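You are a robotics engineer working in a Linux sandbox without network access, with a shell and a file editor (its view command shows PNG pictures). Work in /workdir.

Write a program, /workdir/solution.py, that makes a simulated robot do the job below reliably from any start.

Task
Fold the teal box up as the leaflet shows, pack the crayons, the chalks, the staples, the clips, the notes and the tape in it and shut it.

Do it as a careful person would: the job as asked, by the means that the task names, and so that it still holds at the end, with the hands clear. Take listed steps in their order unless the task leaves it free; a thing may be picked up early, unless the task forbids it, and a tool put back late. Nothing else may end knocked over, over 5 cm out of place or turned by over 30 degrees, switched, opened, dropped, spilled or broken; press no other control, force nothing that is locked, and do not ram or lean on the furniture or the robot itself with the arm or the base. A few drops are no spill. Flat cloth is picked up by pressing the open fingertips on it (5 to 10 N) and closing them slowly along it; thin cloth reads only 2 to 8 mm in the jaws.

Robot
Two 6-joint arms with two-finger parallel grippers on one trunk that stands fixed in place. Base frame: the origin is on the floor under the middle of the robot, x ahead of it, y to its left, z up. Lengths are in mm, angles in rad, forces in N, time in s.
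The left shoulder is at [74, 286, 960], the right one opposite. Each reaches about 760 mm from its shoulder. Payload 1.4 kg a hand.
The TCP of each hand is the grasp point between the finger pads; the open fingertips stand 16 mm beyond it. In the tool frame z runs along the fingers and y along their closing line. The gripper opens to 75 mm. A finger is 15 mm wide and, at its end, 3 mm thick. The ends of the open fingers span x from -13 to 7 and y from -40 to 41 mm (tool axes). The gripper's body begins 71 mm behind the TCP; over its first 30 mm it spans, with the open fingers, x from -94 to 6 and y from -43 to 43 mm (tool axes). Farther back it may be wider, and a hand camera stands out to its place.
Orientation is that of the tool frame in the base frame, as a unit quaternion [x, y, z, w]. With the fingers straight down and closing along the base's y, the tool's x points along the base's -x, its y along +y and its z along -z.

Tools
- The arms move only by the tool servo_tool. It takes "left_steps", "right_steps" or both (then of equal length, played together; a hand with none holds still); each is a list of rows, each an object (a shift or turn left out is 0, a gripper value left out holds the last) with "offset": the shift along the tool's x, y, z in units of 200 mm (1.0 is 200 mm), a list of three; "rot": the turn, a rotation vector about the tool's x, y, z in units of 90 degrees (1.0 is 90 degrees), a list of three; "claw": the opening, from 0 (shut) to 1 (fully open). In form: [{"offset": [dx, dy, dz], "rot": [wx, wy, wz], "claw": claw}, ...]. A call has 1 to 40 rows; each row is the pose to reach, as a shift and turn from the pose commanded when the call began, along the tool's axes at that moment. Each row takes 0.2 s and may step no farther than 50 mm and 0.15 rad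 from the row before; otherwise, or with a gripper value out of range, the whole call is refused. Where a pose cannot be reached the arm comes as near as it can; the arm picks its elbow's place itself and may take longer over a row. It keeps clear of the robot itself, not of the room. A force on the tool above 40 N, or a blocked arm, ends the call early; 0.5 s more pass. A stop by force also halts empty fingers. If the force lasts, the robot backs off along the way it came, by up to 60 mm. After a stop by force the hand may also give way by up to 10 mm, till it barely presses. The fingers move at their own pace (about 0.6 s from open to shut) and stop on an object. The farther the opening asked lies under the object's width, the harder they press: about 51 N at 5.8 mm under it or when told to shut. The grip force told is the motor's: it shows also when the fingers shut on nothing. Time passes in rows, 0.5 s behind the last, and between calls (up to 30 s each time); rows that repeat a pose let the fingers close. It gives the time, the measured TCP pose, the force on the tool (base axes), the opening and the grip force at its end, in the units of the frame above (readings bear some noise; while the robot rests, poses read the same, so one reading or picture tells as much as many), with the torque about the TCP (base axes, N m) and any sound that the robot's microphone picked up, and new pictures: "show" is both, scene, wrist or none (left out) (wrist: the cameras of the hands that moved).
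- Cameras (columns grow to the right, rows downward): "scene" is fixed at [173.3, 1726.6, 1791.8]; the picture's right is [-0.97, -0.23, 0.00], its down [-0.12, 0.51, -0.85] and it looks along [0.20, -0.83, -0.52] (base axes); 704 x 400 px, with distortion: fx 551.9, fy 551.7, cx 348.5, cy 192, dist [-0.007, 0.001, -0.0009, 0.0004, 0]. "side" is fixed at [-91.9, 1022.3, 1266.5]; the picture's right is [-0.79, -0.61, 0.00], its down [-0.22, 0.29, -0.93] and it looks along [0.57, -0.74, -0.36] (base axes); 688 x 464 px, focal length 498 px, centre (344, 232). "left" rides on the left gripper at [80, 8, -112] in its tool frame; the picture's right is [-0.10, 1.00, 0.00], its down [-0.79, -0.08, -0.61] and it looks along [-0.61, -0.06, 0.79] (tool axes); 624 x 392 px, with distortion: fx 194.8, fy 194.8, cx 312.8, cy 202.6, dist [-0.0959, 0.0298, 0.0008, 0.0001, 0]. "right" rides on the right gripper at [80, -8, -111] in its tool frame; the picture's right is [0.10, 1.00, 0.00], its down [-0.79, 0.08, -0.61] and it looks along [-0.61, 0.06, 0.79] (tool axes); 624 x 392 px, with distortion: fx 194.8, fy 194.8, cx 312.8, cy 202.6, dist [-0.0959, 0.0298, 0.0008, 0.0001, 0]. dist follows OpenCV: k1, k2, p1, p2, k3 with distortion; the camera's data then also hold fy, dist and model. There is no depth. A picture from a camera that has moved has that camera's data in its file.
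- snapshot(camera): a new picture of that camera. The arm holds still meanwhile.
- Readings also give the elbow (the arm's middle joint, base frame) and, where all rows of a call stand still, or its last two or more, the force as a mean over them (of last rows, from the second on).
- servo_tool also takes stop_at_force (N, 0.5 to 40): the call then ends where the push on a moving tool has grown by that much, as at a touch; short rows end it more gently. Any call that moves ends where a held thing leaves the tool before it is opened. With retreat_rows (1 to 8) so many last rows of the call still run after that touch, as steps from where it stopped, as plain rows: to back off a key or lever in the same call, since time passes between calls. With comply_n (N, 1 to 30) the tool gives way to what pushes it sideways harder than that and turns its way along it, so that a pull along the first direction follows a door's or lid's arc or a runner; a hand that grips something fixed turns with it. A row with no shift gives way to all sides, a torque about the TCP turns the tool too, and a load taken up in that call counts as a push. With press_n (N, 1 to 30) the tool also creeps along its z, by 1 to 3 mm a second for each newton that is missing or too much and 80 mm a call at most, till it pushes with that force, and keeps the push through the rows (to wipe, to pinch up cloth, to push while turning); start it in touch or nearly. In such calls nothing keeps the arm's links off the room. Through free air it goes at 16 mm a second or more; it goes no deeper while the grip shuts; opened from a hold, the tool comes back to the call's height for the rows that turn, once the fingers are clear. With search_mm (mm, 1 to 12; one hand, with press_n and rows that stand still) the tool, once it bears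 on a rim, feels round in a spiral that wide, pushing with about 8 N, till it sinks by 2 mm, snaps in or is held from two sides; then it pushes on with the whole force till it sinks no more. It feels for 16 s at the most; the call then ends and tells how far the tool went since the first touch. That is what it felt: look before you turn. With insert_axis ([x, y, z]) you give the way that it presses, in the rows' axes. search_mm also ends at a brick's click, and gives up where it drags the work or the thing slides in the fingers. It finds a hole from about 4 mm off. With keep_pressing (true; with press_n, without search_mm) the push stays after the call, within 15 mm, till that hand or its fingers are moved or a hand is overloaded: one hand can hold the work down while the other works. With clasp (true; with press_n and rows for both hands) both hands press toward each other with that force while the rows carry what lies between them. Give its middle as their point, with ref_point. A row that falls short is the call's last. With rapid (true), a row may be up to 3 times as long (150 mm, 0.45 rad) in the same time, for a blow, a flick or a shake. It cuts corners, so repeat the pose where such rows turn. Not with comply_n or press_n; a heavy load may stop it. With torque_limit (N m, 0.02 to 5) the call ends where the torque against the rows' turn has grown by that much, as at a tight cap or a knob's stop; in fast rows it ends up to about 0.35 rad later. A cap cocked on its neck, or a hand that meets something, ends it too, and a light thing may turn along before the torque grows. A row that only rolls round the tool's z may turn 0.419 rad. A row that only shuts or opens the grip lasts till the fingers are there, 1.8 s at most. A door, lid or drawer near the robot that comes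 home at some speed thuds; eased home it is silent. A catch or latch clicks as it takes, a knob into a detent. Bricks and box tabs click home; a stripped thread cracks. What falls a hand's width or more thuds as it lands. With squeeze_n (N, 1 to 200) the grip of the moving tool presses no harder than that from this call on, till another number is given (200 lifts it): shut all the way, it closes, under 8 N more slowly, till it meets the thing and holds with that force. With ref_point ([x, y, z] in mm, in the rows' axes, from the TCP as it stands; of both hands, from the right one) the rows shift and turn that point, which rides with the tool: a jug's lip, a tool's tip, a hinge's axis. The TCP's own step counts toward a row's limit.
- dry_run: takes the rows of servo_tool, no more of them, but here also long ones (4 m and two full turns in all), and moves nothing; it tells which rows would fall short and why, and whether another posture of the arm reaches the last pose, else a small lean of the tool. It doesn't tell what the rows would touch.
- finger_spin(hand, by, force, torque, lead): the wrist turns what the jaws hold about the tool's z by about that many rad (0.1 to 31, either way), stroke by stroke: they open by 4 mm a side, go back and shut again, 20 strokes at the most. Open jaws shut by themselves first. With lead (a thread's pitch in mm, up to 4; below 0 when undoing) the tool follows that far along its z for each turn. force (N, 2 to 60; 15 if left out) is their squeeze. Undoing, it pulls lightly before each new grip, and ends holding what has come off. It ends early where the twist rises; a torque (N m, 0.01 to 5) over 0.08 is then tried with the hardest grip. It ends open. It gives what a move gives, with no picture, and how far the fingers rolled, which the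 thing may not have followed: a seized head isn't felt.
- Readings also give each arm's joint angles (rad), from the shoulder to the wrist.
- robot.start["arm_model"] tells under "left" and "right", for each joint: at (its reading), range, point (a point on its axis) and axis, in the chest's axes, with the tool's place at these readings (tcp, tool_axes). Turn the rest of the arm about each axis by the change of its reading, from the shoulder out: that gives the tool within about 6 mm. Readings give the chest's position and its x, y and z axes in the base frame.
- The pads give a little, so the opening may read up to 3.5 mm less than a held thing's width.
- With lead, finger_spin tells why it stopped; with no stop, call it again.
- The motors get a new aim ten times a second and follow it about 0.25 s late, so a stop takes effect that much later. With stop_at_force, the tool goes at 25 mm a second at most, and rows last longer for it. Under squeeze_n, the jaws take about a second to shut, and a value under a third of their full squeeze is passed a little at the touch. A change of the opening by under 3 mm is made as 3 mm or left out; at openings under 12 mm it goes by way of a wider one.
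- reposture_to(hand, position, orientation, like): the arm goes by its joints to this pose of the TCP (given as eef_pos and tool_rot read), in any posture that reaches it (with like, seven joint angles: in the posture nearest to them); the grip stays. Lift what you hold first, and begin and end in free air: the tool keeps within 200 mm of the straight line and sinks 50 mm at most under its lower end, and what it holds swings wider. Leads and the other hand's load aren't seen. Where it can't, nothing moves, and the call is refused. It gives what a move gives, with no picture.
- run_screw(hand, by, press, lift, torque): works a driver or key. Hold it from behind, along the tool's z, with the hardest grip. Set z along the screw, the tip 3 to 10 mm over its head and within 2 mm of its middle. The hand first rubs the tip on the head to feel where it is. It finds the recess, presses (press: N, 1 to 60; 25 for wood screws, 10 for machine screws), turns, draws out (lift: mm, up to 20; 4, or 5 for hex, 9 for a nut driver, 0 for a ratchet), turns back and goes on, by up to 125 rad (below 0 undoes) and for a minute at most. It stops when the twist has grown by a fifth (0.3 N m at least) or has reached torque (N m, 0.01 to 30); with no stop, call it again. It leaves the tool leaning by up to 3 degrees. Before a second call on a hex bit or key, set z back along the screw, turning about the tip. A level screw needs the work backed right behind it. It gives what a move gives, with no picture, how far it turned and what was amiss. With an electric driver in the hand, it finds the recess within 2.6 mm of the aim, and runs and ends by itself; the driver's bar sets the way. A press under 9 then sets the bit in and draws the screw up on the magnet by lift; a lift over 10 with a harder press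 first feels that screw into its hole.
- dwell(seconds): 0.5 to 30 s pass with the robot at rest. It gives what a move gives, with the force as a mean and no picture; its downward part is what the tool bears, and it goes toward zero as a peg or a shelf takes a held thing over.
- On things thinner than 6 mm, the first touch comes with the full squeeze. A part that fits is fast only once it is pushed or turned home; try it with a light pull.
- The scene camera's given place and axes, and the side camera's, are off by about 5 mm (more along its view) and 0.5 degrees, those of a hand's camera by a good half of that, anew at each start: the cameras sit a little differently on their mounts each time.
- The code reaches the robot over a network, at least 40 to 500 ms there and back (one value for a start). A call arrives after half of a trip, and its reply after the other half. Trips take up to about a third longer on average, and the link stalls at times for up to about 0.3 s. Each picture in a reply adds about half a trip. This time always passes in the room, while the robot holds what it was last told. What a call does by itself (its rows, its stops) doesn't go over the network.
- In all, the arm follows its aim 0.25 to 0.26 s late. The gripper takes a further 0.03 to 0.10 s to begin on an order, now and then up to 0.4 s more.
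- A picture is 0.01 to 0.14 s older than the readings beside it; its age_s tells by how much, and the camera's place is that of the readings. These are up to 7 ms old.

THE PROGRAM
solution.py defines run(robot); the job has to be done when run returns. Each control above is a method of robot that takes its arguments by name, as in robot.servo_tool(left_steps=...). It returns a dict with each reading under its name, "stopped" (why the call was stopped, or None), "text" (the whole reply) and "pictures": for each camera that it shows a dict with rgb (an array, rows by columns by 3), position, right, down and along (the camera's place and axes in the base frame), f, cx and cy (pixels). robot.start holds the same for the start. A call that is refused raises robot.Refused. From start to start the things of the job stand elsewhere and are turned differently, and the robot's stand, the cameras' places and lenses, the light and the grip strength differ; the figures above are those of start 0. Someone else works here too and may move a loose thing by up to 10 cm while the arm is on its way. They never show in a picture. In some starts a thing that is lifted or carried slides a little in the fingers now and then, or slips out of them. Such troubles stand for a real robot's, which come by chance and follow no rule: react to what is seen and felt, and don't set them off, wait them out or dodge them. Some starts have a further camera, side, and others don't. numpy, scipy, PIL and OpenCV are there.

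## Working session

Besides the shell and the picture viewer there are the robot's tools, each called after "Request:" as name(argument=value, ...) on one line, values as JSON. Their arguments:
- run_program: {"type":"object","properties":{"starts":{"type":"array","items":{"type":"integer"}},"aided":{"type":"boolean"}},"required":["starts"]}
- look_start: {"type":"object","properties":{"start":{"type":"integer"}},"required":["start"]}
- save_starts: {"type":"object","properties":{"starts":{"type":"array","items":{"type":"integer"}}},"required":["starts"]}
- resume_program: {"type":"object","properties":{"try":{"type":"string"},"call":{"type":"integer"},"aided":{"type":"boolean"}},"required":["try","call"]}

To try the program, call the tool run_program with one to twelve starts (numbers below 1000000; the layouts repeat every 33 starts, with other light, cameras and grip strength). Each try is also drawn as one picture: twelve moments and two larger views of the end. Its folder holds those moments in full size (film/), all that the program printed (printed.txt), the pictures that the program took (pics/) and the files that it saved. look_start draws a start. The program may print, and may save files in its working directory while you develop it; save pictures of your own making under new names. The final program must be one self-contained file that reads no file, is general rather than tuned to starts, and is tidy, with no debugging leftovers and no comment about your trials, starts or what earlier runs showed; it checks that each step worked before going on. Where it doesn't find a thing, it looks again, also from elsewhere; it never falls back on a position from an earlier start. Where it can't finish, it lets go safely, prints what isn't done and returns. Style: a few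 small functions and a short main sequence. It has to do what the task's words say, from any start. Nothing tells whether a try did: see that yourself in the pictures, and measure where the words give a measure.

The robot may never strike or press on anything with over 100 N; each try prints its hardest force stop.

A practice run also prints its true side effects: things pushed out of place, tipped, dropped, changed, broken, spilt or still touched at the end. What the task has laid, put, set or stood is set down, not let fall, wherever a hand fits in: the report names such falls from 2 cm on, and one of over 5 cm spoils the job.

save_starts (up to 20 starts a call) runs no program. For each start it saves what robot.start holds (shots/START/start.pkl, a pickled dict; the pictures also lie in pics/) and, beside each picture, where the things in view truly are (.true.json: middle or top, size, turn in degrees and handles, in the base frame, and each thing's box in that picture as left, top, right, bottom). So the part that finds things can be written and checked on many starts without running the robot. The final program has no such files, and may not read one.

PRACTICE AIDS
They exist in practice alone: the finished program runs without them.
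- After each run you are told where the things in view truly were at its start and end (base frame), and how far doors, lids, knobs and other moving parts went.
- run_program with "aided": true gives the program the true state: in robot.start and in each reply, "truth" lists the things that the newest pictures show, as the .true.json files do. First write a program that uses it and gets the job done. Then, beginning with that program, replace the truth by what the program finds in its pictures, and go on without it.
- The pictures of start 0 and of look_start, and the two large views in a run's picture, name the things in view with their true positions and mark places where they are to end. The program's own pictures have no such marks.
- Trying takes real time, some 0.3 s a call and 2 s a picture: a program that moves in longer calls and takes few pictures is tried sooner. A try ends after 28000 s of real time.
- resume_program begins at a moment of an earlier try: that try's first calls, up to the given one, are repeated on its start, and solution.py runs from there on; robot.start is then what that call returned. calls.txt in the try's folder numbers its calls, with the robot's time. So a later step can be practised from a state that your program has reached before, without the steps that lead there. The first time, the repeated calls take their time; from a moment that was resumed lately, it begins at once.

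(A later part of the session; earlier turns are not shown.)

```bash
cd /workdir; cat src/i_pack.py src/j_lid.py src/k_main.py src/z_dev.py dbg.py harness.py
```

```text
# ---------------------------------------------------------------- packing

def grips_on(name):
    """Grips across a thing's width, in its frame, with the lowest corner of the fingertips on what it stands on."""
    yaws = range(0, 360, {'tape': 45, 'notes': 90}.get(name, 180))
    hands = np.array([pointing((0, 0, 0), yaw, pitch) for yaw in yaws for pitch in range(-20, 51, 10)])
    tips = hands[:, :3, 2] * [8, 8, 0] - Z * spots_at(hands, FINGERTIPS[:4])[..., 2].min(1)[:, None]
    return np.array([shift(*tip) @ hand for tip, hand in zip(tips, hands)]), np.repeat(yaws, len(hands) // len(yaws))


def pack_ways(job, name):
    """The ways to take a thing from where it lies to its slot: the grip on it and its frame in the box."""
    (grips, yaws), frame, width = grips_on(name), job.things[name], THINGS[name].size[1]
    others = [apply(inv(frame) @ job.things[other], corners_of(other)) for other in job.things if other != name]
    room = clearance(grips, width + 24, np.vstack([*others, -Z * 1e3]))
    fetching = [strain(np.minimum(arm.room(frame @ grips), arm.room(frame @ shift(0, 0, 60) @ grips)))
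                + 3 * intrusion(job, frame @ grips) + 10 * np.maximum(8 - room, 0) + 15 * (1 + grips[:, 2, 2]) for arm in job.arms]
    options = [(grip, shift(*THINGS[name].slot) @ turn(Z, way - yaw)) for way in (90, -90) for grip, yaw in zip(grips, yaws)]
    poses = np.array([[shift(0, 0, height) @ slot @ grip for height in (2, 70)] for grip, slot in options])
    free = clearance(poses, width + 6, job.raised()).min(1)
    return Ways(options, poses, np.tile(fetching, 2) + 10 * np.maximum(4 - free, 0), floor_points([-60, 60]))


def level_of(job, frame):
    return BOARD if on_map(job.clearing, frame[None, :3, 3])[0] == 0 else TABLE


def seek(job, name):
    """Look for a thing all over the table."""
    for _ in range(2):
        frame = locate(survey(job), name, BOARD)
        if frame is not None:
            job.things[name] = frame
            return
    raise Failed(f'the {name} could not be found')


def sight(job, arm, name, grip):
    """Hover over a thing, looking till it stays put; tells whether it is about where it was thought to be."""
    for _ in range(3):
        known = job.things[name]
        job.travel(arm, known @ shift(0, 0, 60) @ grip, JAWS)
        seen = locate([job.picture(arm)], name, level_of(job, known))
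        if seen is None:
            seek(job, name)
            return False
        period = {'tape': 1, 'notes': 90}.get(name, 180)
        twist = (place_of(seen)[2] - place_of(known)[2] + period / 2) % period - period / 2
        job.things[name] = pose(known[:3, :3], seen[:3, 3]) @ turn(Z, twist)
        distance, angle = apart(known, job.things[name])
        if distance > 45 or angle > 20 or distance < 10:
            return distance < 10 and angle <= 20
    return False


def take(job, arm, name, grip):
    """Feel for what the thing stands on with the open fingertips, grip it and lift it."""
    width, spot = THINGS[name].size[1], job.things[name] @ grip
    job.move(arm, [Aim(shift(0, 0, 35) @ spot, min(width + 24, JAWS)), Aim(shift(0, 0, 10) @ spot)], step=12, squeeze_n=200)
    job.move(arm, [Aim(shift(0, 0, -7) @ spot, None, -2 * Z)], step=1.5)
    spot = shift(0, 0, (arm.tip() - spot)[2, 3] + 4.5) @ spot
    trace(job, arm, f'touch {(arm.tip() - job.things[name] @ grip)[:3, 3]}')
    job.move(arm, [Aim(spot)] * 2 + [Aim(spot, 0)] * 6, squeeze_n=GRIP)
    arm.load = name
    if job.holds(arm):
        job.move(arm, [Aim(shift(0, 0, 30) @ spot)], step=8)
    else:
        job.move(arm, [Aim(None, min(width + 24, JAWS))] * 4, squeeze_n=200)
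        arm.load = None


def put(job, arm, grip, slot):
    """Set the held thing down in its slot, unless it is lost on the way."""
    hover(job, arm, slot @ grip, None, 70)
    if job.holds(arm):
        job.move(arm, job.aims([shift(0, 0, 10) @ slot @ grip]), step=10)
        job.move(arm, job.aims([shift(0, 0, -3) @ slot @ grip], down=1.5), step=1.5)
        trace(job, arm, f'set {(job.local(arm) - slot @ grip)[:3, 3]}')
        here, gap, arm.load = shift(0, 0, (arm.tip() - arm.goal)[2, 3] + 1) @ arm.goal, arm.opening + 8, None
        job.move(arm, [Aim(here, gap)] * 4 + [Aim(shift(0, 0, 70) @ here)], step=10, squeeze_n=200)


def is_packed(job, arm, name):
    """Whether the thing is seen lying in the box."""
    slot = THINGS[name].slot
    for height, roll in ((90, 0), (130, 50), (130, -50)):
        job.travel(arm, job.frame @ job.from_shoulder(arm, np.add(slot, Z * height), 10, roll), JAWS)
        view = job.picture(arm)
        spots = [apply(inv(job.frame), view.on_plane(patch, TABLE + slot[2] + 18)) for patch in patches(view, name)]
        if any((abs(spot.mean(0))[:2] < [90, 55]).all() and np.ptp(spot, axis=0).max() > 25 for spot in spots):
            return True
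    return False


def pack(job, name):
    """Fetch a thing and set it down in the box."""
    for _ in range(6):
        steps = [pack_ways(job, thing) for thing in job.things] + [lid_ways(job)]
        arrange(job, steps, 40, len(steps) if len(job.things) == len(THINGS) else 1)
        arm, (grip, slot) = choose(job, pack_ways(job, name))
        if sight(job, arm, name, grip):
            attempt(job, take, job, arm, name, grip)
        if arm.load:
            for _ in range(3):
                if job.holds(arm):
                    attempt(job, put, job, arm, shift(0, 0, 2.5) @ grip, slot)
            require(not job.holds(arm), f'the {name} could not be set down')
            arm.load = None
            if is_packed(job, arm, name):
                del job.things[name]
                return mark(job)
    raise Failed(f'the {name} could not be packed')
# ---------------------------------------------------------------- the lid

AJAR = 68
LOWERING = [(60, 4, 35, 2, -0.3), (75, 6, 70, 3, 0.5), (88, 8, 70, 3.6, 1.5), (90, 15, 70, 4.5, 2.5), (90, 26, 70, 3.4, 2.8),
            (90, 40, 70, 2.4, 3), (90, 55, 70, 1.6, 3.4), (90, AJAR, 70, 1.2, 3.6)]
TUCKING = [([(-71, 75, 3, 1), (-66, 72, 6, 1), (-60, 72, 8, 0), (-58, 73, 12, 0)], AJAR, 10, 12),
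           ([(-58, 62, 12, 0)], 75, 10, 18), ([(-59, 55, 12, 0)], 80, 10, 22), ([(-62, 55, 3, 0), (-75, 56, 0, 0)], 82, 4, 22)]


def on_lid(job, hand, wall, lid, gap):
    """The pose in which the leading finger of a hand turned like this touches the lid's outer face at these angles."""
    frame = job.panel('lid', {'back wall': wall, 'lid': lid})
    along, normal = frame[:3, 1], frame[:3, 2]
    slope = max(np.arctan2(-hand[:3, 2] @ normal, -hand[:3, 2] @ along) + 0.2, 0)
    tip = apply(frame, [0, 253 - 52 * np.cos(slope), -52 * np.sin(slope)])
    return shift(*tip + hand[:3, 1] * np.sign(hand[1, 1]) * (gap / 2 + 3)) @ hand


def at_upper_tip(point, hand, behind=17):
    """The pose with the upper fingertip at a point, and the gap that leaves the lower one so far behind it."""
    up = hand[:3, 1] * np.sign(hand[2, 1])
    gap = behind / up[1]
    return shift(*point - up * gap / 2) @ hand, gap


def lid_ways(job):
    hands = [turn(Y, tilt) @ pointing((0, 0, 0), -90, 90 - AJAR, roll) for tilt in (-15, 0, 15) for roll in (-90, 90)]
    poses = np.array([[on_lid(job, hand, 25, 0, 0), on_lid(job, hand, 75, 6, 70), on_lid(job, hand, 90, AJAR, 70)] for hand in hands])
    pushers = [at_upper_tip(np.array([0, -62, 50]), pointing((0, 0, 0), 90 + yaw, 68, roll))[0]
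               for yaw in (-20, -10, 0, 10, 20) for roll in (-90, 90)]
    return Ways(hands, poses, 60 * abs(poses[:, 0, 0, 2]) ** 2, floor_points([-60, 50]), np.array(pushers), 12)


def lid_aims(job, hand, rows):
    """Aims on the lid from rows of the wall's and the lid's angle, the gap, and the push forward and down."""
    return [Aim(job.frame @ on_lid(job, turn(X, max(lid - AJAR, 0)) @ hand, wall, lid, gap), gap,
                job.frame[:3, :3] @ [0, -forward, -down]) for wall, lid, gap, forward, down in rows]


def front_aims(job, jaws, rows):
    """Aims at the box's front from rows of the upper fingertip's y and z, and the push back and down."""
    spots = [at_upper_tip(np.array([0, y, z]), jaws) for y, z, _, _ in rows]
    return [Aim(job.frame @ spot, gap, job.frame[:3, :3] @ [0, back, -down])
            for (spot, gap), (_, _, back, down) in zip(spots, rows)]


def lower_lid(job, arm, hand):
    """Bring the back wall up and the lid over till it is ajar, while the other hand holds the front; gives its turn."""
    wall, lid = job.angles['back wall'], job.angles['lid']
    rising = [(wall - 6, lid, 0, 0, 0), (wall + 10, lid + 1, 0, 0.5, -0.5)]
    rising += [(row[0], max(row[1], min(lid + row[0] - wall, AJAR)), *row[2:]) for row in LOWERING if row[0] > wall + 10]
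    pusher = job.other(arm)
    obstacles = job.raised(FLAP, {'back wall': 90, 'lid': 55})
    jaws = pose(best_hold(job, arm, lid_aims(job, hand, rising), job.frame @ lid_ways(job).held, obstacles)[:3, :3])
    spot, gap = at_upper_tip(np.array([0, -71, 48]), turn(X, -10) @ jaws, 8)
    park(job, arm)
    hover(job, pusher, spot, gap)
    press(job, pusher, spot)
    job.move(pusher, [Aim(None, None, job.frame[:3, :3] @ [0, 6, -15])], step=3)
    job.travel(arm, lid_aims(job, hand, rising)[0].pose @ shift(0, 0, -60), 0)
    job.move(arm, lid_aims(job, hand, rising), step=12)
    job.move(arm, lid_aims(job, hand, [(90, AJAR, 70, 3, 10)]), step=6)
    trace(job, arm, f'iron {(arm.tip() - arm.goal)[:3, 3] @ job.frame[:3, :3]}')
    job.move(pusher, job.aims([spot, shift(0, -8, 5) @ spot, shift(0, -40, 8) @ spot])
             + front_aims(job, jaws, [(-112, 105, 0, 0)]), step=15)
    return jaws


def tuck_in(job, arm, hand, jaws):
    """Bend the tuck in with the other hand's upper fingertip, lower the lid behind the front wall and press it home."""
    pusher = job.other(arm)
    job.move(pusher, front_aims(job, jaws, [(-86, 92, 0, 0), (-77, 79, 0, 0)]), step=10)
    for rows, lid, forward, down in TUCKING:
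        job.play({pusher: pusher.line(front_aims(job, jaws, rows), 3),
                  arm: arm.line(lid_aims(job, hand, [(90, lid, 70, forward, down)]), 3)})
        trace(job, pusher, f'tuck {(pusher.tip() - pusher.goal)[:3, 3] @ job.frame[:3, :3]}')
    job.move(pusher, front_aims(job, jaws, [(-110, 65, 0, 0), (-120, 130, 0, 0)]), step=15)
    job.move(arm, lid_aims(job, hand, [(90, 88, 70, 3, 24)] + [(90, 94, 70, 3, 24)] * 4), step=3)
    trace(job, arm, 'home')
    job.move(arm, lid_aims(job, hand, [(90, 90, 70, 0, 0)]))
    job.move(arm, [Aim(shift(0, 0, 8) @ arm.goal), Aim(shift(0, 0, 160) @ arm.goal)], step=15)


def shut_lid(job):
    """Shut the lid, and see that it stays down."""
    tuck = job.angles['tuck']
    for _ in range(4):
        arrange(job, [lid_ways(job)])
        arm, hand = choose(job, lid_ways(job))
        attempt(job, lambda: tuck_in(job, arm, hand, lower_lid(job, arm, hand)))
        job.wait(15)
        review(job, [{'lid': lid, 'back wall': wall, 'tuck': 90 if min(lid, wall) > 75 else tuck}
                     for lid in range(6, 91, 6) for wall in range(29, 90, 6)])
        if min(job.angles['lid'], job.angles['back wall']) > 81:
            return
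    raise Failed('the lid would not stay shut')
# ---------------------------------------------------------------- the job

def get_bearings(job):
    """Find the blank, learn the arms' errors on it, map the table and find the things to pack."""
    find_blank(job)
    if not any(calibrate(job) for _ in range(3)):
        raise Failed('the box could not be measured')
    views = survey(job)
    map_table(job, views)
    job.things = {name: locate(views, name, BOARD) for name in THINGS}
    for name in THINGS:
        if job.things[name] is None:
            seek(job, name)


def fold_sides(job):
    """Raise the side that is easier to reach, as a handle for moving the box, and crease both till they stand."""
    for attempt in range(4):
        sides = sorted(SIDES, key=lambda name: costs(job, crease_ways(job, name), job.frame[None]).min())
        if any(job.angles[name] > 50 for name in SIDES) or crease(job, sides[attempt % 2], 51, tries=4):
            break
    for name in sorted(SIDES, key=job.angles.get, reverse=True):
        crease(job, name, 89, tries=7)
        require(job.angles[name] > 82, f'the {name} would not stand')


def fold_front(job):
    for name in ('left front ear', 'right front ear'):
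        fold_ear(job, name)
    raise_wall(job, 'front wall', 70, [roll_ways(job)])


def fold_back(job):
    for name in ('left back ear', 'right back ear'):
        fold_ear(job, name)
    for name, wanted, later in (('left wing', 91, ['right wing', 'tuck']), ('right wing', 91, ['tuck']), ('tuck', 62, [])):
        crease(job, name, wanted, later)
        require(job.angles[name] > wanted - 7, f'the {name} would not fold')
    raise_wall(job, 'back wall', 80)


def pack_all(job):
    for name in sorted(job.things, key=lambda name: THINGS[name].slot[2]):
        pack(job, name)


def persist(job, step):
    """Do a step, taking it up again where a move was cut short."""
    for _ in range(4):
        try:
            return step(job)
        except (Stopped, job.robot.Refused):
            recover(job)
    raise Failed('the arms were stopped again and again')


def run(robot):
    job = Job(robot)
    steps = {'finding the box and the things': get_bearings, 'folding the sides': fold_sides,
             'raising the front': fold_front, 'locking the front wall': lock_wall,
             'folding the back and the flaps of the lid': fold_back, 'packing': pack_all, 'shutting the lid': shut_lid}
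    try:
        for title in list(steps):
            persist(job, steps[title])
            del steps[title]
        print('The box is folded, packed and shut.')
    except Failed as trouble:
        print(f'Given up, as {trouble}. Not done: {"; ".join(steps)}.')
        recover(job)
    for arm in job.arms:
        with contextlib.suppress(Stopped):
            park(job, arm)
def trace(*args):
    pass


def mark(*args):
    pass
from sol import *
import sol
np.set_printoptions(precision=1,suppress=True,linewidth=200)
def overlay(v,frame,angles,sc=1.5,text=''):
    im=np.ascontiguousarray(cv2.resize(np.clip(v.rgb*1.5*(.7+.3*v.clear[...,None]),0,255).astype(np.uint8),None,fx=sc,fy=sc,interpolation=cv2.INTER_CUBIC)[:,:,::-1])
    for u in visible_rim(v,inv(v.pose)@frame@panel_frames(angles))[2]: cv2.circle(im,tuple(np.int32(((u+.5)*sc-.5)*8)),8,(0,0,255),-1,cv2.LINE_AA,3)
    cv2.putText(im,text,(5,20),0,.7,(0,255,255),2); return im
import pickle,time,sys
class Proxy:
    """counts calls, keeps truth"""
    def __init__(s,rb,n=0,T=None): s.rb=rb; s.start=rb.start; s.Refused=rb.Refused; s.n=n; s.T=T or {}; s.fresh={}; s.note(rb.start)
    def note(s,r):
        s.r=r
        if r.get('truth'): s.fresh={t['name'].replace('teal box ',''):t for t in r['truth']}; s.T.update(s.fresh)
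    def __getattr__(s,f):
        def call(**k):
            r=getattr(s.rb,f)(**k); s.n+=1; s.note(r)
            ex=[l for l in r['text'].split('\n') if l and not l.startswith(('left_','right_','chest','time_s','left joints','right joints','stops so far'))]
            if f=='servo_tool' and (ex or r['stopped']): print('  !',s.n,[e[:150] for e in ex])
            return r
        return call
    def ang(s):
        b=s.fresh.get('teal box'); sh=lambda k:''.join(w[0] for w in k.split()) if ' ' in k else k
        return ' '.join(f"{sh(k)}:{t['now']:.0f}" for k,t in s.fresh.items() if abs(t.get('now',0))>=1)+(f" box {b['centre'][0]:.0f},{b['centre'][1]:.0f},{b['centre'][2]:.0f} {b['yaw']:.0f} t{b['tilt']:.0f}" if b else '')
View.__getstate__=lambda s:{k:v for k,v in s.__dict__.items() if k in('pose','focal','centre','dist','clear')}
Job.__getstate__=lambda s:{k:v for k,v in s.__dict__.items() if k!='robot'}
SH=lambda k:''.join(w[0] for w in k.split()) if ' ' in k else k
_fit=sol.fit_box; LAST={}
def fit_box_(*a,**k):
    r=_fit(*a,**k); LAST[id(r[0])]=r; return r
sol.fit_box=fit_box_
_measure=sol.measure
def measure_(job,arm,view,*a,**k):
    before=job.frame; LAST.clear(); res=_measure(job,arm,view,*a,**k); ok=res is not None; rb=job.robot; r=LAST.get(id(job.frame)) or list(LAST.values())[-1]
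    p=arm.tip()[:3,3]; d=apply(job.frame@inv(before),p)-p
    if VERB[0] or not ok: print(f"{rb.n} see{arm.name[0]} {'ok' if ok else 'BAD'} {r[3]:.2f}/{np.divide(*Coverage(view,r[0],r[1]).mismatch(r[1])):.2f} d{d}",*[f'{SH(k)}:{v:.0f}' for k,v in r[1].items() if abs(v)>2],'|',rb.ang())
    cv2.imwrite(f'k_{rb.n:03d}_{arm.name}.jpg',overlay(view,r[0],r[1],1,f'{rb.n} see')); pickle.dump((view.pose,np.packbits(view.clear),before,r,dict(rb.T),arm.tip()),open(f'm_{rb.n:03d}.pkl','wb'))
    return res
sol.measure=measure=measure_; VERB=[1]
def keep(rb,cam,tag):
    r=rb.snapshot(camera=cam); im=np.ascontiguousarray(np.clip(r['pictures'][cam]['rgb'][:,:,::-1]*1.5,0,255).astype(np.uint8)); cv2.putText(im,f'{rb.n} {tag}',(5,20),0,.7,(0,255,255),2); cv2.imwrite(f'k_{rb.n:03d}_{cam}.jpg',im)
def trace(job,arm,tag,cam=None):
    if job is None or arm is None: return print('  ',tag)
    rb=job.robot
    if tag.startswith(('choose','arrange')): return print('  ',arm.name,tag)
    if TRACE[0]: keep(rb,cam or arm.name,tag)
    print(rb.n,tag,arm.name[0],job.local(arm)[:3,3],'F',arm.force@job.frame[:3,:3],'o',arm.opening,rb.ang() if TRACE[0] else '')
sol.trace=trace; TRACE=[1]
def mark(job,tag=''):
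    rb=job.robot; pickle.dump((job,rb.n,rb.T),open(f'st_{rb.n}.pkl','wb')); print(f'== {rb.n} {tag}')
sol.mark=mark
def begin(robot,src=None):
    if not src: return Job(Proxy(robot))
    job,n,T=pickle.load(open(f'/workdir/runs/{src[0]}/st_{src[1]}.pkl','rb')); job.robot=Proxy(robot,n,T)
    if getattr(job,'airspace',None) is None: stub_map(job,283,(545,-195,40),(700,330))
    job.__dict__.setdefault('things',{}); job.__dict__.setdefault('packed',[])
    if type(robot).__name__=='Mock': robot.sync(job)
    return job

def lag(job,arm,tag=''):
    arm.note(job.robot.dwell(seconds=0.5)); a,b=arm.tip(),arm.tip(arm.joints); print(job.robot.n,'lag',tag,arm.name,(a-b)[:3,3],np.degrees(rotvec(a[:3,:3]@b[:3,:3].T)))

def stub_map(job,edge,board,leaf):
    g=np.dstack([*np.mgrid[:250,:350]*4+MAP_CORNER[:,None,None],np.zeros((250,350))])
    q=apply(inv(on_table(*board)),g); bad=(abs(q[...,0])<105)&(abs(q[...,1])<130)|(g[...,0]>leaf[0])&(g[...,1]>leaf[1])
    job.edge=edge; job.clearing=cv2.distanceTransform(np.uint8(~bad),cv2.DIST_L2,5)*4
    job.airspace=cv2.distanceTransform(np.uint8(~((g[...,0]>leaf[0])&(g[...,1]>leaf[1]))),cv2.DIST_L2,5)*4

def full(robot,src=None,steps=None):
    """whole job with a log file; prints a short summary"""
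    import builtins,traceback,io
    out=sys.stdout; sys.stdout=log=open('log.txt','w',buffering=1); notes=[]; t0=time.time()
    def wrapstep(name):
        f=getattr(sol,name)
        def g(job,*a,**k):
            n=job.robot.n; print(f'#### {n} {name}',*[x for x in a if isinstance(x,str)]); r=f(job,*a,**k)
            if name in TOP: notes.append(f'{name[:9]}:{job.robot.n}'); mark(job,name)
            return r
        setattr(sol,name,g)
    TOP=('get_bearings','fold_sides','fold_front','lock_wall','fold_back','pack_all','shut_lid')
    for name in TOP+('crease','fold_ear','raise_wall','pack','recover','seek','roll_flap','lower_lid'): wrapstep(name)
    try:
        if src or steps:
            job=begin(robot,src); job.__dict__.setdefault('clicks',0)
            for st in steps: sol.persist(job,getattr(sol,st) if isinstance(st,str) else st)
        else: sol.run(Proxy(robot))
    except Exception: traceback.print_exc(file=log)
    sys.stdout=out; log.close(); L=open('log.txt').read().split('\n')
    print(*notes,f'{time.time()-t0:.0f}s stops',sum('stopped in' in l for l in L),'BAD',sum(' BAD ' in l for l in L)); print(L[-2][:200])
import os; os.environ["OMP_NUM_THREADS"]=os.environ["OPENBLAS_NUM_THREADS"]="1"
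import sys; sys.path.insert(0,'/workdir')
from dbg import *
def run(robot): full(robot)
```

```bash
cd /workdir; cat src/b_view.py src/e_look.py src/e_map.py
```

```text
# ---------------------------------------------------------------- pictures

class View:
    """A picture with its lens and its camera's pose."""

    def __init__(self, picture):
        axes = np.array([picture['right'], picture['down'], picture['along']], float).T
        self.pose = pose(Rotation.from_matrix(axes).as_matrix(), picture['position'])
        self.focal = np.array([picture['f'], picture.get('fy', picture['f'])])
        self.centre = np.array([picture['cx'], picture['cy']])
        self.dist = np.array(picture.get('dist', np.zeros(5)), float)
        self.rgb = cv2.GaussianBlur(np.asarray(picture['rgb'], np.float32), (0, 0), 0.8)
        red, green, blue = cv2.split(self.rgb)
        self.tint = green - red
        self.purity = self.tint / (green + red + 8)
        self.teal = (self.purity > 0.22) & (blue > 0.65 * green) & (blue < 1.45 * green)
        self.clear = np.pad(np.ones(np.subtract(self.teal.shape, 6), np.uint8), 3)
        bright = self.rgb.max(2)
        grey = np.ptp(self.rgb, axis=2) <= 0.2 * bright
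        white = np.median(self.rgb[grey & (bright >= np.percentile(bright[grey], 70))], 0)
        self.hue, self.colour, self.value = cv2.split(cv2.cvtColor(self.rgb / white, cv2.COLOR_RGB2HSV))

    def project(self, points):
        """Pixels of points given in the camera's frame."""
        flat = np.clip(points[..., :2] / np.maximum(points[..., 2:], 1e-3), -3, 3)
        x, y = flat[..., 0], flat[..., 1]
        k1, k2, p1, p2, k3 = self.dist
        r = x * x + y * y
        gain = 1 + r * (k1 + r * (k2 + r * k3))
        bent = [x * gain + 2 * p1 * x * y + p2 * (r + 2 * x * x), y * gain + 2 * p2 * x * y + p1 * (r + 2 * y * y)]
        return np.stack(bent, -1) * self.focal + self.centre

    def rays(self, pixels):
        flat = ((np.asarray(pixels, float) - self.centre) / self.focal).reshape(-1, 1, 2)
        flat = cv2.undistortPointsIter(flat, np.eye(3), self.dist, None, None, (cv2.TERM_CRITERIA_COUNT, 12, 0))[:, 0]
        return np.c_[flat, np.ones(len(flat))]

    def on_plane(self, pixels, height):
        """Where the pixels' rays meet a level plane."""
        rays = self.rays(pixels) @ self.pose[:3, :3].T
        return self.pose[:3, 3] + rays * ((height - self.pose[2, 3]) / np.minimum(rays[:, 2:], -1e-3))

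    def hide(self, pixels, margin=3):
        """Leave the hull of these pixels out of all measuring."""
        hull = cv2.convexHull(np.int32(pixels))
        cv2.fillConvexPoly(self.clear, hull, 0)
        cv2.polylines(self.clear, [hull], True, 0, 2 * margin)

    def outline(self, points, along, outward):
        """Pixels of outline points and the outward normals there."""
        pixels = self.project(points)
        normals = unit(self.project(points + along) - pixels)[:, ::-1] * [1, -1]
        return pixels, normals * np.sign(((self.project(points + outward) - pixels) * normals).sum(1))[:, None]


def sample(image, pixels, order=1):
    return map_coordinates(image, [pixels[..., 1], pixels[..., 0]], order=order, output=np.float32)


def find_edges(image, pixels, normals, reach, gate=None):
    """Seek along each normal where the image falls most steeply; give that pixel and the fall."""
    steps = np.arange(-reach - 1, reach + 1.01, 0.5)
    spots = pixels[:, None] + normals[:, None] * steps[:, None]
    fall = sample(image, spots - normals[:, None]) - sample(image, spots + normals[:, None])
    allowed = 1 if gate is None else gate(spots - 2 * normals[:, None], spots + 2 * normals[:, None])
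    best = (fall * allowed * (1 - 0.5 * (steps / reach) ** 2))[:, 2:-2].argmax(1) + 2
    rows = np.arange(len(pixels))
    near = best[:, None] + np.arange(-2, 3)
    weights = np.maximum(fall[rows[:, None], near], 0) ** 3 + 1e-9
    offsets = (steps[near] * weights).sum(1) / weights.sum(1)
    return pixels + normals * offsets[:, None], (fall * allowed)[rows, best]


def settle(misses, start, slack, scale):
    """Robust least squares on pixel misses, each unknown held near zero within its slack; gives its spread too."""
    x = np.array(start, float)
    for _ in range(3):
        miss = misses(x)
        slopes = np.array([(misses(x + 0.01 * step) - miss) / 0.01 for step in np.eye(len(x))])
        weighted = slopes / (1 + (miss / scale) ** 2) / (2 * scale) ** 2
        spread = inv(weighted @ slopes.T + np.diag(slack ** -2.0))
        x = x - spread @ (weighted @ miss + x / slack ** 2)
    return x, np.sqrt(np.diag(spread))
# ---------------------------------------------------------------- looking at the box

GLANCES = [(5, 0), (25, 0), (10, 60), (10, -60)]             # the hand's pitch and roll when it looks at the box


class Job(Rig):
    """The rig with what is known of the box and its surroundings."""

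    def __init__(self, robot):
        super().__init__(robot)
        self.frame = on_table(400, 200, -90)
        self.angles = dict.fromkeys(NAMES, 0.0)
        self.things, self.misfit = {}, np.zeros(len(NAMES))
        self.edge, self.clearing, self.airspace = None, None, None

    def holds(self, arm):
        """Whether an arm has a thing in its jaws."""
        return arm.load is not None and abs(arm.opening + 1 - THINGS[arm.load].size[1]) < 6

    def local(self, arm):
        """An arm's fingertips in the box frame."""
        return inv(self.frame) @ arm.tip()

    def panel(self, name, changes={}):
        """A panel's pose in the box frame, with some angles changed."""
        return panel_frames({**self.angles, **changes})[NAMES.index(name)]

    def rim(self, changes={}):
        return carried(panel_frames({**self.angles, **changes})[RIM_PANEL], RIM_POINT)

    def raised(self, but=(), changes={}):
        """Points on the rims of the panels that stand off the table, in the box frame."""
        wanted = (self.rim(changes)[:, 2] > 8) & ~np.isin(RIM_PANEL, [NAMES.index(name) for name in but])
        return np.vstack([self.rim(changes)[wanted][::2], -Z * 1e3])

    def travel(self, arm, target, gap=None):
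        """Go to a pose, by way of a height at which the hand clears the box unless it is near."""
        top = 0 if max(apart(arm.goal, target)) < 20 else TABLE + max(self.rim()[:, 2].max(), 40) + 35
        start, end = (shift(0, 0, max(top - spot[2, 3], 0)) @ spot for spot in (arm.goal, target))
        self.play({arm: arm.line([Aim(start)], 35) + arm.swing(end, gap) + arm.line([Aim(target)], 35)})

    def aims(self, poses, gap=None, down=0):
        return [Aim(self.frame @ local, gap, -down * Z) for local in poses]

    def from_shoulder(self, arm, point, pitch=0, roll=0):
        """The pose in the box frame at a point of it, leaning away from the arm's shoulder."""
        return pointing(point, heading(point - apply(inv(self.frame), arm.shoulder)), pitch, roll)


def measure(job, arm, view, guesses=({},), scores=0, tilt=1.0):
    """Fit the box to a view, which adds to the scores of the guesses at its angles; gives them if it shows well."""
    pivot, place, unsure = job.local(arm)[:3, 3], place_of(job.frame), list(guesses[0])
    loose = {name: 4 if name in unsure else 2 for name in NAMES if name in unsure or 4 < abs(job.angles[name]) != 90}
    for patch in (patch for name in THINGS for patch in patches(view, name)):
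        view.hide(patch, 4)
    for attempt in range(2):
        if attempt:
            around = itertools.product(range(-120, 121, 30), range(-120, 121, 30), range(-36, 37, 12))
            place = search_box([view], job.angles, place + np.array(list(around)))[0]
        frame = fit_box(view, on_table(*place), job.angles, {}, (24, 16, 8), pivot, tilt, unsure)[0]
        frame, angles, _, _ = fit_box(view, frame, job.angles, loose, (8, 4), pivot, tilt, unsure)
        total = scores + (evidence(view, frame, angles, guesses) if unsure else np.zeros(1))
        angles.update(guesses[total.argmax()])
        frame, angles, spread, share = fit_box(view, on_table(*place_of(frame)), angles, loose, (8, 6, 4, 2), pivot, tilt)
        wrong, seen = Coverage(view, frame, angles).mismatch(angles)
        if share - 4 * wrong / seen > 0.55 and spread[3:6].max() < 4:
            job.frame, job.angles = frame, angles
            return total
    panels, _, pixels, normals = visible_rim(view, inv(view.pose) @ frame @ panel_frames(angles))
    job.misfit += np.bincount(panels, 1.0 - 2 * teal_edges(view, pixels, normals, 2)[1], len(NAMES))


def viewpoint(job, arm, guesses, visited):
    """A new pose of the hand from which much of the box shows, and the rim of the panel in question tells its angle."""
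    name = next(iter(guesses[0]), 'floor')
    middle = job.rim()[np.isin(RIM_PANEL, NAMES.index(name))].mean(0) * [0.8, 0.8, 0]
    height = max(job.rim(guess)[:, 2].max() for guess in (guesses[0], guesses[len(guesses) // 2], guesses[-1])) + 60
    poses = job.frame @ np.array([job.from_shoulder(arm, middle + [x, y, max(height, 140 + 12 * len(visited))], pitch, roll)
                                  for x in (-90, 0, 90) for y in (-90, 0, 90) for pitch, roll in GLANCES])
    bent = panel_frames({**job.angles, name: job.angles[name] + 8 * (name != 'floor')})

    def worth(hand):
        camera, eye = inv(hand @ arm.mount) @ job.frame, apply(inv(job.frame) @ hand, arm.mount[:3, 3])
        panels, flat, pixels, normals = visible_rim(arm.lens, camera @ panel_frames(job.angles))
        shifts = abs(((arm.lens.project(carried((camera @ bent)[panels], flat)) - pixels) * normals).sum(1))
        likeness = max([(unit(eye - middle) @ unit(before - middle)) for before in visited], default=0)
        return (np.sqrt(np.minimum(shifts[panels == NAMES.index(name)] / 4, 1).sum()) + 0.3 * np.sqrt(len(panels))
                - apart(arm.goal, hand)[1] / 100 - 60 * max(likeness - 0.88, 0)), eye

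    hardship = strain(arm.room(poses)) + 3 * intrusion(job, poses)
    best = max(poses[hardship <= hardship.min() + 6], key=lambda hand: worth(hand)[0])
    visited.append(worth(best)[1])
    return best


def examine(job, arm, guesses=({},), patient=True):
    """Look from one place after another till the box shows, and two pictures or more agree on a guess at its angles."""
    scores, shown, visited = np.zeros(len(guesses)), 0, []
    firsts = np.array([next(iter(guess.values()), 0) for guess in guesses])
    job.angles.update(guesses[len(guesses) // 2])
    job.misfit = np.zeros(len(NAMES))
    for attempt in range(6):
        job.travel(arm, viewpoint(job, arm, guesses, visited))
        total = measure(job, arm, job.picture(arm), guesses, scores)
        if total is not None:
            scores, shown = total, shown + 1
            rivals = scores[abs(firsts - firsts[scores.argmax()]) > 10]
            trace(job, None, f'evidence {firsts[scores.argmax()]:.0f} by {scores.max() - rivals.max(initial=-999):.0f}')
            if not len(rivals) or shown > 1 and scores.max() - rivals.max() > 20:
                return
        elif attempt == 2 and patient and not shown:
            name = NAMES[job.misfit[1:].argmax() + 1]
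            examine(job, arm, outcomes(job, name, -48 * ('ear' in name), 108), False)
            if name in guesses[0]:
                return
    require(shown, 'the box was lost from sight')


def outcomes(job, name, low, high):
    """Guesses at a panel's angle.  A side that was pressed far over has pushed its unfolded ears outward."""
    ears = [ear for ear in NAMES if PANELS[ear][0] == name and name in SIDES and job.angles[ear] < 8]
    return [{name: angle, **dict.fromkeys(ears, splay)} for angle in np.arange(low, high + 1, 4.0)
            for splay in ((0, -12, -24, -36, -48) if ears and angle > 74 else (0,))]


def look(job, arm):
    """Measure the box from where the hand is, or else from above; tells by how much it was off there."""
    here, before = arm.goal[:3, 3], job.frame
    if measure(job, arm, job.picture(arm)) is None:
        examine(job, arm)
    return norm(apply(job.frame @ inv(before), here) - here)


def hover(job, arm, local, gap, height=60):
    """Bring the hand over a pose in the box frame, measuring the box from there till it stays put."""
    for _ in range(4):
        job.travel(arm, job.frame @ shift(0, 0, height) @ local, gap)
        if look(job, arm) < 12:
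            return job.travel(arm, job.frame @ shift(0, 0, height) @ local, gap)
    raise Failed('the box does not lie still')


def park(job, arm):
    side = np.sign(arm.shoulder[1])
    spot = pointing(arm.shoulder + [210, 90 * side, -20], 20 * side)
    if apart(arm.goal, spot)[0] > 20:
        job.travel(arm, spot)


def recover(job):
    """After a stop: let go of the box, raise the hands that are near it, and tell each arm its pose anew."""
    for arm in job.arms:
        rise = max(TABLE + 150 - arm.goal[2, 3], 0)
        for aims in ([Aim(None, 0 if job.holds(arm) else min(arm.opening + 25, JAWS))] * 3, [Aim(shift(0, 0, rise) @ arm.goal)]):
            with contextlib.suppress(Stopped):
                if rise or job.holds(arm):
                    job.move(arm, aims, squeeze_n=GRIP if job.holds(arm) else 200)
    for arm in job.arms:
        try:
            job.anchor(arm)
        except job.robot.Refused:
            with contextlib.suppress(Stopped, job.robot.Refused):
                park(job, arm)
                job.anchor(arm)


def find_blank(job):
    """Find the flat blank in the first pictures, or else in new ones from above the table."""
    pictures = job.robot.start['pictures']
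    views = [arm.view(pictures[arm.name]) for arm in job.arms]
    views += [View(picture) for name, picture in pictures.items() if name not in ('left', 'right')]
    places = list(itertools.product(range(250, 650, 50), range(-400, 500, 50), range(0, 360, 20)))
    for yaw in (-25, 0, -50, None):
        place, cover = search_box(views, job.angles, places)
        if cover > 0.4:
            job.frame = on_table(*place)
            return
        if yaw is not None:
            job.travel(job.left, pointing(job.left.shoulder + apply(turn(Z, yaw), [330, 0, 40]), yaw, 25))
            views = [job.picture(job.left)]
    raise Failed('the box was not found')


def calibrate(job):
    """Learn both cameras' mounts and both arms' joint offsets from pictures of the flat blank."""
    seen = []
    for arm, side in zip(job.arms, (1, -1)):
        views = []
        for back, height, pitch, roll in ((0, 170, 15, 0), (20, 110, 10, 60), (0, 100, 40, 10), (60, 120, 10, -60)):
            point = np.maximum(job.frame[:3, 3], [400, -np.inf, 0]) + Z * height
            point = apply(inv(job.frame), point + back * unit((arm.shoulder - point) * [1, 1, 0]))
            job.travel(arm, job.frame @ job.from_shoulder(arm, point, pitch, roll * side), JAWS)
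            views.append(job.picture(arm))
            if measure(job, arm, views[-1], tilt=4) is not None:
                seen.append((arm, arm.read, inv(job.frame) @ views[-1].pose, place_of(job.frame)))
                job.frame = on_table(*place_of(job.frame))
        arm.fit_mount(views)
        park(job, arm)
    if any(sum(sight[0] is arm for sight in seen) < 2 for arm in job.arms):
        return False

    def misses(x):
        job.left.offsets, job.right.offsets = x[:6] / 20, x[6:12] / 20
        pairs = [(arm.tip(read), on_table(*x[12:]) @ camera @ inv(arm.mount)) for arm, read, camera, _ in seen]
        return np.concatenate([x[:12]] + [np.r_[(a - b)[:3, 3], 200 * rotvec(a[:3, :3] @ b[:3, :3].T)] for a, b in pairs])

    best = least_squares(misses, np.r_[np.zeros(12), seen[0][3]], loss='soft_l1', f_scale=2).x
    job.frame, worst = on_table(*best[12:]), abs(misses(best)[12:]).max()
    for arm in job.arms:
        arm.goal = arm.tip(arm.joints)
    return worst < 6
# ---------------------------------------------------------------- the table

MAP_CORNER, MAP_CELL, MAP_SHAPE = np.array([0, -600]), 4, (250, 350)
MAP_POINTS = np.dstack([*np.indices(MAP_SHAPE) * MAP_CELL + MAP_CORNER[:, None, None], np.full(MAP_SHAPE, TABLE)])


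def survey(job):
    """Pictures of the whole table, from high above it."""
    views = []
    for arm, looks in ((job.left, ((40, 25), (0, 0), (-15, 30))), (job.right, ((30, 0), (10, 30), (-20, 20)))):
        for yaw, pitch in looks:
            job.travel(arm, pointing(arm.shoulder + apply(turn(Z, yaw), [260 + 3 * pitch, 0, 40]), yaw, pitch), JAWS)
            views.append(job.picture(arm))
        park(job, arm)
    return views


def bare(view):
    """Where a picture shows something like the bare table: grey, bright and smooth."""
    shade = cv2.GaussianBlur(np.log(view.value + 0.1), (0, 0), 1.2)
    return (view.colour < 0.1) & (view.value > 0.6) & (np.hypot(*np.gradient(shade)) < 0.017)


def poll(views, masks):
    """For each spot of the table, the views' votes for and against its lying in their masks; near ones weigh most."""
    votes = np.zeros(MAP_SHAPE)
    for view, mask in zip(views, masks):
        points = apply(inv(view.pose), MAP_POINTS)
        weight = (unit(points)[..., 2] > 0.45) / norm(points, axis=-1) ** 2
        votes += weight * sample(np.where(mask, 1.0, -1.0) * view.clear, view.project(points), 0)
    return votes


def distances(mask):
    """How far each spot of the table is from those in a mask."""
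    return cv2.distanceTransform(np.uint8(~mask), cv2.DIST_L2, 5) * MAP_CELL


def map_table(job, views):
    """Find the table's front edge, and how far each spot is from all that stands round the box and from the leaflet."""
    votes = poll(views, map(bare, views))
    off_card = distances(owners(apply(inv(job.frame), MAP_POINTS).reshape(-1, 3)).reshape(MAP_SHAPE) < 255)
    share = ((votes > 0) & (off_card > 14)).sum(1) / np.maximum(((votes != 0) & (off_card > 14)).sum(1), 20)
    job.edge = MAP_POINTS[np.argmax(np.convolve(share > 0.5, np.ones(10), 'valid') == 10), 0, 0] - MAP_CELL
    free = (votes > 0) | (off_card <= 14) | (MAP_POINTS[..., 0] < job.edge + 28)
    free = distances(distances(~free) > 28) <= 28
    free = distances(distances(free) > 10) > 10
    parts = cv2.connectedComponents(np.uint8(free), connectivity=4)[1]
    drawings = distances((poll(views, [view.teal for view in views]) > 0) & (off_card > 35) & (MAP_POINTS[..., 0] > job.edge))
    job.clearing, job.airspace = distances(parts != parts[0, 0]), distances((parts != parts[0, 0]) & (drawings < 160))


def on_map(image, points):
    return map_coordinates(image, np.moveaxis(points[..., :2] - MAP_CORNER, -1, 0) / MAP_CELL, order=1, mode='nearest')


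def intrusion(job, poses):
    """By how much the hand comes too near to the leaflet, which leans back, in each of these poses."""
    balls = spots_at(poses, HAND_BALLS[[0, 2, 3, 4]])
    return np.maximum([105, 65, 50, 55] - on_map(job.airspace, balls - 0.45 * X * (balls[..., 2:] - TABLE)), 0).max(-1)
```

```bash
cd /workdir; cat dry4.py; echo ------; cat dry6.py; echo -----; cat mock.py; echo ----; cat mockall.py; cat lg.py; cat tc.py
```

```text
from dbg import *
S,hit,A,B,_,_=pickle.load(open('dry3.pkl','rb'))
def frames(arm,T):
    sw,li,el,wr=arm.solve(T)[0][:4]; out=np.cos(sw)*X+np.sin(sw)*Y*arm.sign; side=np.cross(Z,out); p=arm.shoulder+20*out; F=[]
    for ang,ln in ((li,264),(li+el-.2402,252.2),(li+el+wr,74)):
        d=out*np.sin(ang)+Z*np.cos(ang); p=p+ln*d; F.append(pose(np.array([np.cross(side,d),side,d]).T,p))
    return np.array(F+[T])
FA=np.array([frames(s[0][0],s[1]) for s in S]); FB=np.array([frames(s[0][1],s[2]) for s in S])
print((inv(FA[0,3])@FA[0,2])[:3,3])
def fit(init,prior=25):
    link=np.array([b[0] for b in init]); p0=np.array([b[1:] for b in init],float)
    def D(p):
        p=p.reshape(-1,4); a=carried2(FA[:,link],p[:,:3]); b=carried2(FB[:,link],p[:,:3])
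        return norm(a[:,:,None]-b[:,None],axis=-1)-p[:,3,None]-p[:,3]
    def res(p):
        d=D(p).min((1,2)); return np.r_[np.where(hit,d,np.minimum(d,0))/4,(p-p0.ravel())/prior]
    r=least_squares(res,p0.ravel(),loss='soft_l1',max_nfev=40); DD=D(r.x); d=DD.min((1,2))
    print('hit',np.percentile(d[hit],[0,5,25,50,75,95,100]),'nohit',np.sort(d[~hit])[:8])
    cnt=np.bincount(np.array([np.unravel_index(x.argmin(),x.shape) for x in DD[hit]]).ravel(),minlength=len(link))
    for l,p,c in zip(link,r.x.reshape(-1,4),cnt): print(l,p.round(),c)
    return [(l,*p) for l,p in zip(link,r.x.reshape(-1,4))],d
carried2=lambda F,p:np.einsum('nkij,kj->nki',F[...,:3,:3],p)+F[...,:3,3]
init=[(0,0,0,0,50),(1,0,0,-160,45),(1,0,0,-80,45),(1,0,0,0,50),(2,0,0,0,45),(2,-55,0,0,45),(3,-44,0,-140,48),(3,-44,0,-95,48),(3,70,0,-130,20),(3,-35,0,-60,30),(3,0,0,-15,10)]
if __name__=='__main__':
    b,d=fit(init); pickle.dump(b,open('dry4.pkl','wb'))
    for i in np.argsort(-d*hit)[:5]: print(d[i],S[i][5][0][-150:-40])
------
from dry4 import *
balls=np.array([(1,0,0,-80,36),(1,0,0,0,46),(2,-6,0,-55,46),(2,-72,0,0,33),(3,-46,0,-165,35),(3,-44,0,-112,32),(3,87,0,-142,14),(3,-85,50,-85,15),(3,-85,-50,-85,15),
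 (1,0,0,-170,30),(3,0,48,-83,12),(3,0,-48,-83,12),(3,35,0,-135,14),(3,-30,0,-35,32),(3,0,0,-5,30)],float)
link=balls[:,0].astype(int)
for n in (9,15):
    a,b=(carried2(F[:,link[:n]],balls[:n,1:4]) for F in (FA,FB)); d=(norm(a[:,:,None]-b[:,None],axis=-1)-balls[:n,4,None]-balls[:n,4]).min((1,2))
    print(n,'hit',np.percentile(d[hit],[0,5,25,50,75,95,99,100]),'nohit',np.sort(d[~hit])[:8])
T,B,y,s,texts=pickle.load(open('dry_all.pkl','rb')); arms=S[0][0]
F=np.array([frames(arms[0 if t.startswith('left') or (not t.startswith('right') and k>0) else 1],t_) for t,t_,k in zip(texts,T,np.array([1 if (x in ('left',1,1.0)) else -1 for x in s]))]); print(set(s) if len(set(s))<5 else s[:5],len(y),y.sum())
P=carried2(F[:,link],balls[:,1:4])
def clear(p,R=balls[:,4]): return np.hypot(np.maximum(P[...,0]-p[0],0),np.maximum(np.maximum(p[1]-P[...,2],P[...,2]-p[2]),0))-R
r=minimize(lambda p:np.logaddexp(0,np.where(y,1,-1)*(clear(p).min(1)-p[3])/4).sum(),[140,800,860,10],method='Nelder-Mead'); c=clear(r.x).min(1)-r.x[3]
print(r.x,((c<0)!=y).sum(),np.sort(c[y])[::-1][:12],np.sort(c[~y])[:12])
c=clear([140,800,860]).min(1); print([(m,int(((c>m)&y).sum()),int(((c<=m)&~y).sum())) for m in (0,10,20,30,40,50,60)])
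old=np.minimum(*[np.array([1e3]*len(y))]*2); x,_,z=np.moveaxis(spots_at(T,HAND_BALLS),-1,0); c=(np.hypot(np.maximum(x-140,0),np.maximum(abs(z-830)-30,0))-np.maximum(RADII[3:],37)).min(1)
print([(m,int(((c>m)&y).sum()),int(((c<=m)&~y).sum())) for m in (0,10,20,30,40,50,60)])
-----
"""kinematic stand-in for smoke tests"""
from dbg import *
import dv,copy
class Mock:
    class Refused(Exception): pass
    def __init__(s,n,state=None):
        s.start=pickle.load(open(f'/workdir/shots/{n}/start.pkl','rb')); s.A={h:Arm(s.start,h) for h in ('left','right')}
        b=dv.truth(n)['teal box']; s.B=on_table(*b['centre'][:2],b['yaw']); s.ang={k:0 for k in NAMES}; s.start['truth']=list(dv.truth(n).values()); s.rows=0; s.rays=None
    def reply(s,pics={}):
        r={'text':'','stopped':None,'pictures':pics}
        for h,a in s.A.items():
            r.update({h+'_joint angles':np.insert(a.read,2,0),h+'_opening':a.opening,h+'_wrist_force':[0,0,0],h+'_torque':[0,0,0],h+'_gripper_force':0,h+'_eef_pos':a.command[:3,3],h+'_tool_rot':Rotation.from_matrix(a.command[:3,:3]).as_quat()})
        return r
    def servo_tool(s,left_steps=None,right_steps=None,**k):
        for h,R in (('left',left_steps),('right',right_steps)):
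            if not R: continue
            a=s.A[h]; assert len(R)<=40; P=a.command; s.rows+=len(R)
            for r in R:
                T=a.command@pose(rot(np.array(r['rot'])*np.pi/2),np.array(r['offset'])*200); d,g=apart(P,T); assert d<=50 and g<=8.59,(d,g); assert 0<=r['claw']<=1; P=T; q=a.solve((P@shift(0,0,16))[None])[0][0]; a.read=np.clip(a.read,q-STICTION,q+STICTION)
            a.command=P; a.opening=max(R[-1]['claw']*75,getattr(s,'width',2.5))
        return s.reply()
    def sync(s,job):
        s.job=job; s.B=job.frame; s.ang=dict(job.angles); s.A={a.name:copy.deepcopy(a) for a in job.arms}
    def reposture_to(s,**k): return s.reply()
    def dwell(s,seconds): return s.reply()
    def snapshot(s,camera):
        p=dict(s.start['pictures'][camera])
        if camera in s.A:
            a=s.A[camera]; T=a.tip()@a.mount; p.update(position=T[:3,3],right=T[:3,0],down=T[:3,1],along=T[:3,2])
        v=View(p); H,W=v.teal.shape; px=np.mgrid[:H:2,:W:2].reshape(2,-1).T[:,::-1]
        d,t=cast(inv(v.pose)@s.B@panel_frames(s.ang),v.rays(px)); im=np.where(t[:,None],[25,85,85],np.where(d[:,None]<1e8,[60,45,30],110)).reshape(H//2,W//2,3)
        p['rgb']=cv2.resize(im.astype(np.uint8),(W,H),interpolation=cv2.INTER_NEAREST); return {'text':'','stopped':None,'pictures':{camera:p}}
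def oracle(job,arm,guesses=({},),patient=True):
    job.travel(arm,viewpoint(job,arm,guesses,[]))
    if 'lid' in guesses[0]: job.angles.update({'lid':90,'back wall':88,'tuck':90})
    for k in list(guesses[0])[:1]:
        if k=='lid': break
        a=job.angles[k]; job.angles[k]=78 if 'ear' in k else 45 if k in('back wall','lid') else 32 if k=='front wall' else 22 if a<8 else 65 if a<50 else 94
        if 'side' in k and job.angles[k]>80:
            for e in ('front','back'): job.angles[k.split()[0]+f' {e} ear']=-44
def fast():
    import dbg
    sol.measure=dbg.measure=lambda *a,**k:np.zeros(1); sol.examine=oracle; TRACE[0]=0; sol.Rig.picture=lambda s,a:None; sol.mark=dbg.mark=lambda *a:None
    sol.is_packed=lambda *a:True; sol.sight=lambda j,a,n,g:[j.travel(a,j.things[n]@shift(0,0,60)@g,75),setattr(j.robot.rb,'width',THINGS[n].size[1]-1)]; put=sol.put; sol.put=lambda j,*a:[put(j,*a),setattr(j.robot.rb,'width',2.5)]
if __name__=='__main__':
    fast()
    import solution,os; os.makedirs('/tmp/m',exist_ok=True); os.chdir('/tmp/m'); m=Mock(int(sys.argv[1])); solution.run(m); print('rows',m.rows)
----
"""planner check on layouts with the kinematic mock"""
from mock import *
import mock,io,contextlib,os
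fast()
def prep(n):
    m=Mock(n); job=begin(m); job.frame=m.B; T=dv.truth(n)
    job.things={k:shift(*T[k]['centre'][:2],BOARD)@turn(Z,T[k]['yaw']) for k in THINGS if k in T}
    o=T.get('order board') or {'centre':np.mean([T[k]['centre'] for k in THINGS if k in T],0),'yaw':T['crayons']['yaw']}; v=View(m.start['pictures']['scene'])
    try: e=EDGES[n]
    except: map_table(job,[v]); e=job.edge
    stub_map(job,e,(*o['centre'][:2],o['yaw']),(e+345,250))
    return m,job
EDGES={}
if __name__=='__main__':
  os.makedirs('/tmp/m',exist_ok=True); os.chdir('/tmp/m')
  for n in map(int,sys.argv[1:]):
    m,job=prep(n); out=[f'{n} e{job.edge:.0f} {place_of(job.frame).round()}']
    def tr(j,a,tag,*k):
        if tag.startswith('choose hold'): 
            w=tag.split(); h,wl,r=float(w[-5]),float(w[-3]),float(w[-1])
            if h<15 or wl<5 or r<0.05: out.append(f'HOLD({h:.0f},{wl:.0f},{r})')
        elif tag.startswith('choose way'): pass
        elif tag.startswith('choose'): out.append(a.name[0]+tag.split()[1])
        elif tag.startswith('arrange'): out.append('>'+','.join(tag.split('[')[1].replace(']','').split()))
    sol.trace=tr; sol.is_shut=lambda *a:True
    rk=sol.rock_in
    def rock(j,*a): j.clicks=2; rk(j,*a); j.robot.rb.width=2.5
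    sol.rock_in=rock
    for st in (fold_sides,fold_front,lock_wall,fold_back,pack_all,shut_lid):
        out.append('|'); m.width=8.7 if st is lock_wall else 2.5; t0=time.process_time()
        try: st(job)
        except Exception as e:
            import traceback; out.append(traceback.format_exc()[-600:]); break
    sol.rock_in=rk
    print(*out,'rows',m.rows,flush=True)
"""lg.py RUN from to : compact view of a log"""
import sys,re,glob
f=glob.glob(f'/workdir/runs/{sys.argv[1]}*/log.txt')[0]; a=int(sys.argv[2]) if len(sys.argv)>2 else 0; b=int(sys.argv[3]) if len(sys.argv)>3 else 9999; n=0; full=len(sys.argv)>4
for l in open(f):
    l=l.rstrip(); m=re.match(r'(?:== |#### |  ! )?(\d+) ',l)
    if m: n=int(m[1])
    if not a<=n<=b or l.startswith('== '): continue
    if ' see' in l and ' ok ' in l and not full:
        d=[float(x) for x in re.search(r'd\[(.*?)\]',l)[1].split()]
        est,tr=l.split(']')[1].split('|'); E=dict(x.split(':') for x in est.split()); T=dict(x.split(':') for x in tr.replace('llw','lw').replace('rlw','rw').replace('lf:','tuck:').split() if ':' in x)
        off=[f'{k}:{E.get(k,0)}/{v}' for k,v in T.items() if abs(float(E.get(k,0))-float(v))>5]
        l=f"{l.split(' d[')[0]} d{round(sum(x*x for x in d)**.5)} {' '.join(off)}"
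    l=re.sub(r'\b\w+:(89|90|91)\b ?','',l) if not full else l
    l=l.replace('the force on the tool passed its limit at','F').replace('(the readings are from after the stop); the commanded pose is now the mea','')
    print(re.sub(r' +',' ',l)[:170])
import sys,re,glob
keys=sys.argv[2].split(','); last=None; out=[]
for l in open(glob.glob(f'/workdir/runs/{sys.argv[1]}*/log.txt')[0]):
    if l.startswith('####'): 
        w=l.split(); out.append(f'[{w[1]} {w[2][:6]} {"".join(x[0] for x in w[3:])}]')
        if len(sys.argv)>3 and w[2]==sys.argv[3]: break
    if 'arrange' in l: out.append('carry')
    t=l.split('|')[-1] if ' see' in l else l
    T=dict(x.split(':') for x in t.split() if re.fullmatch(r'\w+:-?\d+',x)); last={**(last or {}),**{k:T[k] for k in keys if k in T}}
    s='/'.join(last.get(k,'-') for k in keys)
    if l[0].isdigit() and s not in out[-2:]: out.append(s)
print(*out)
```

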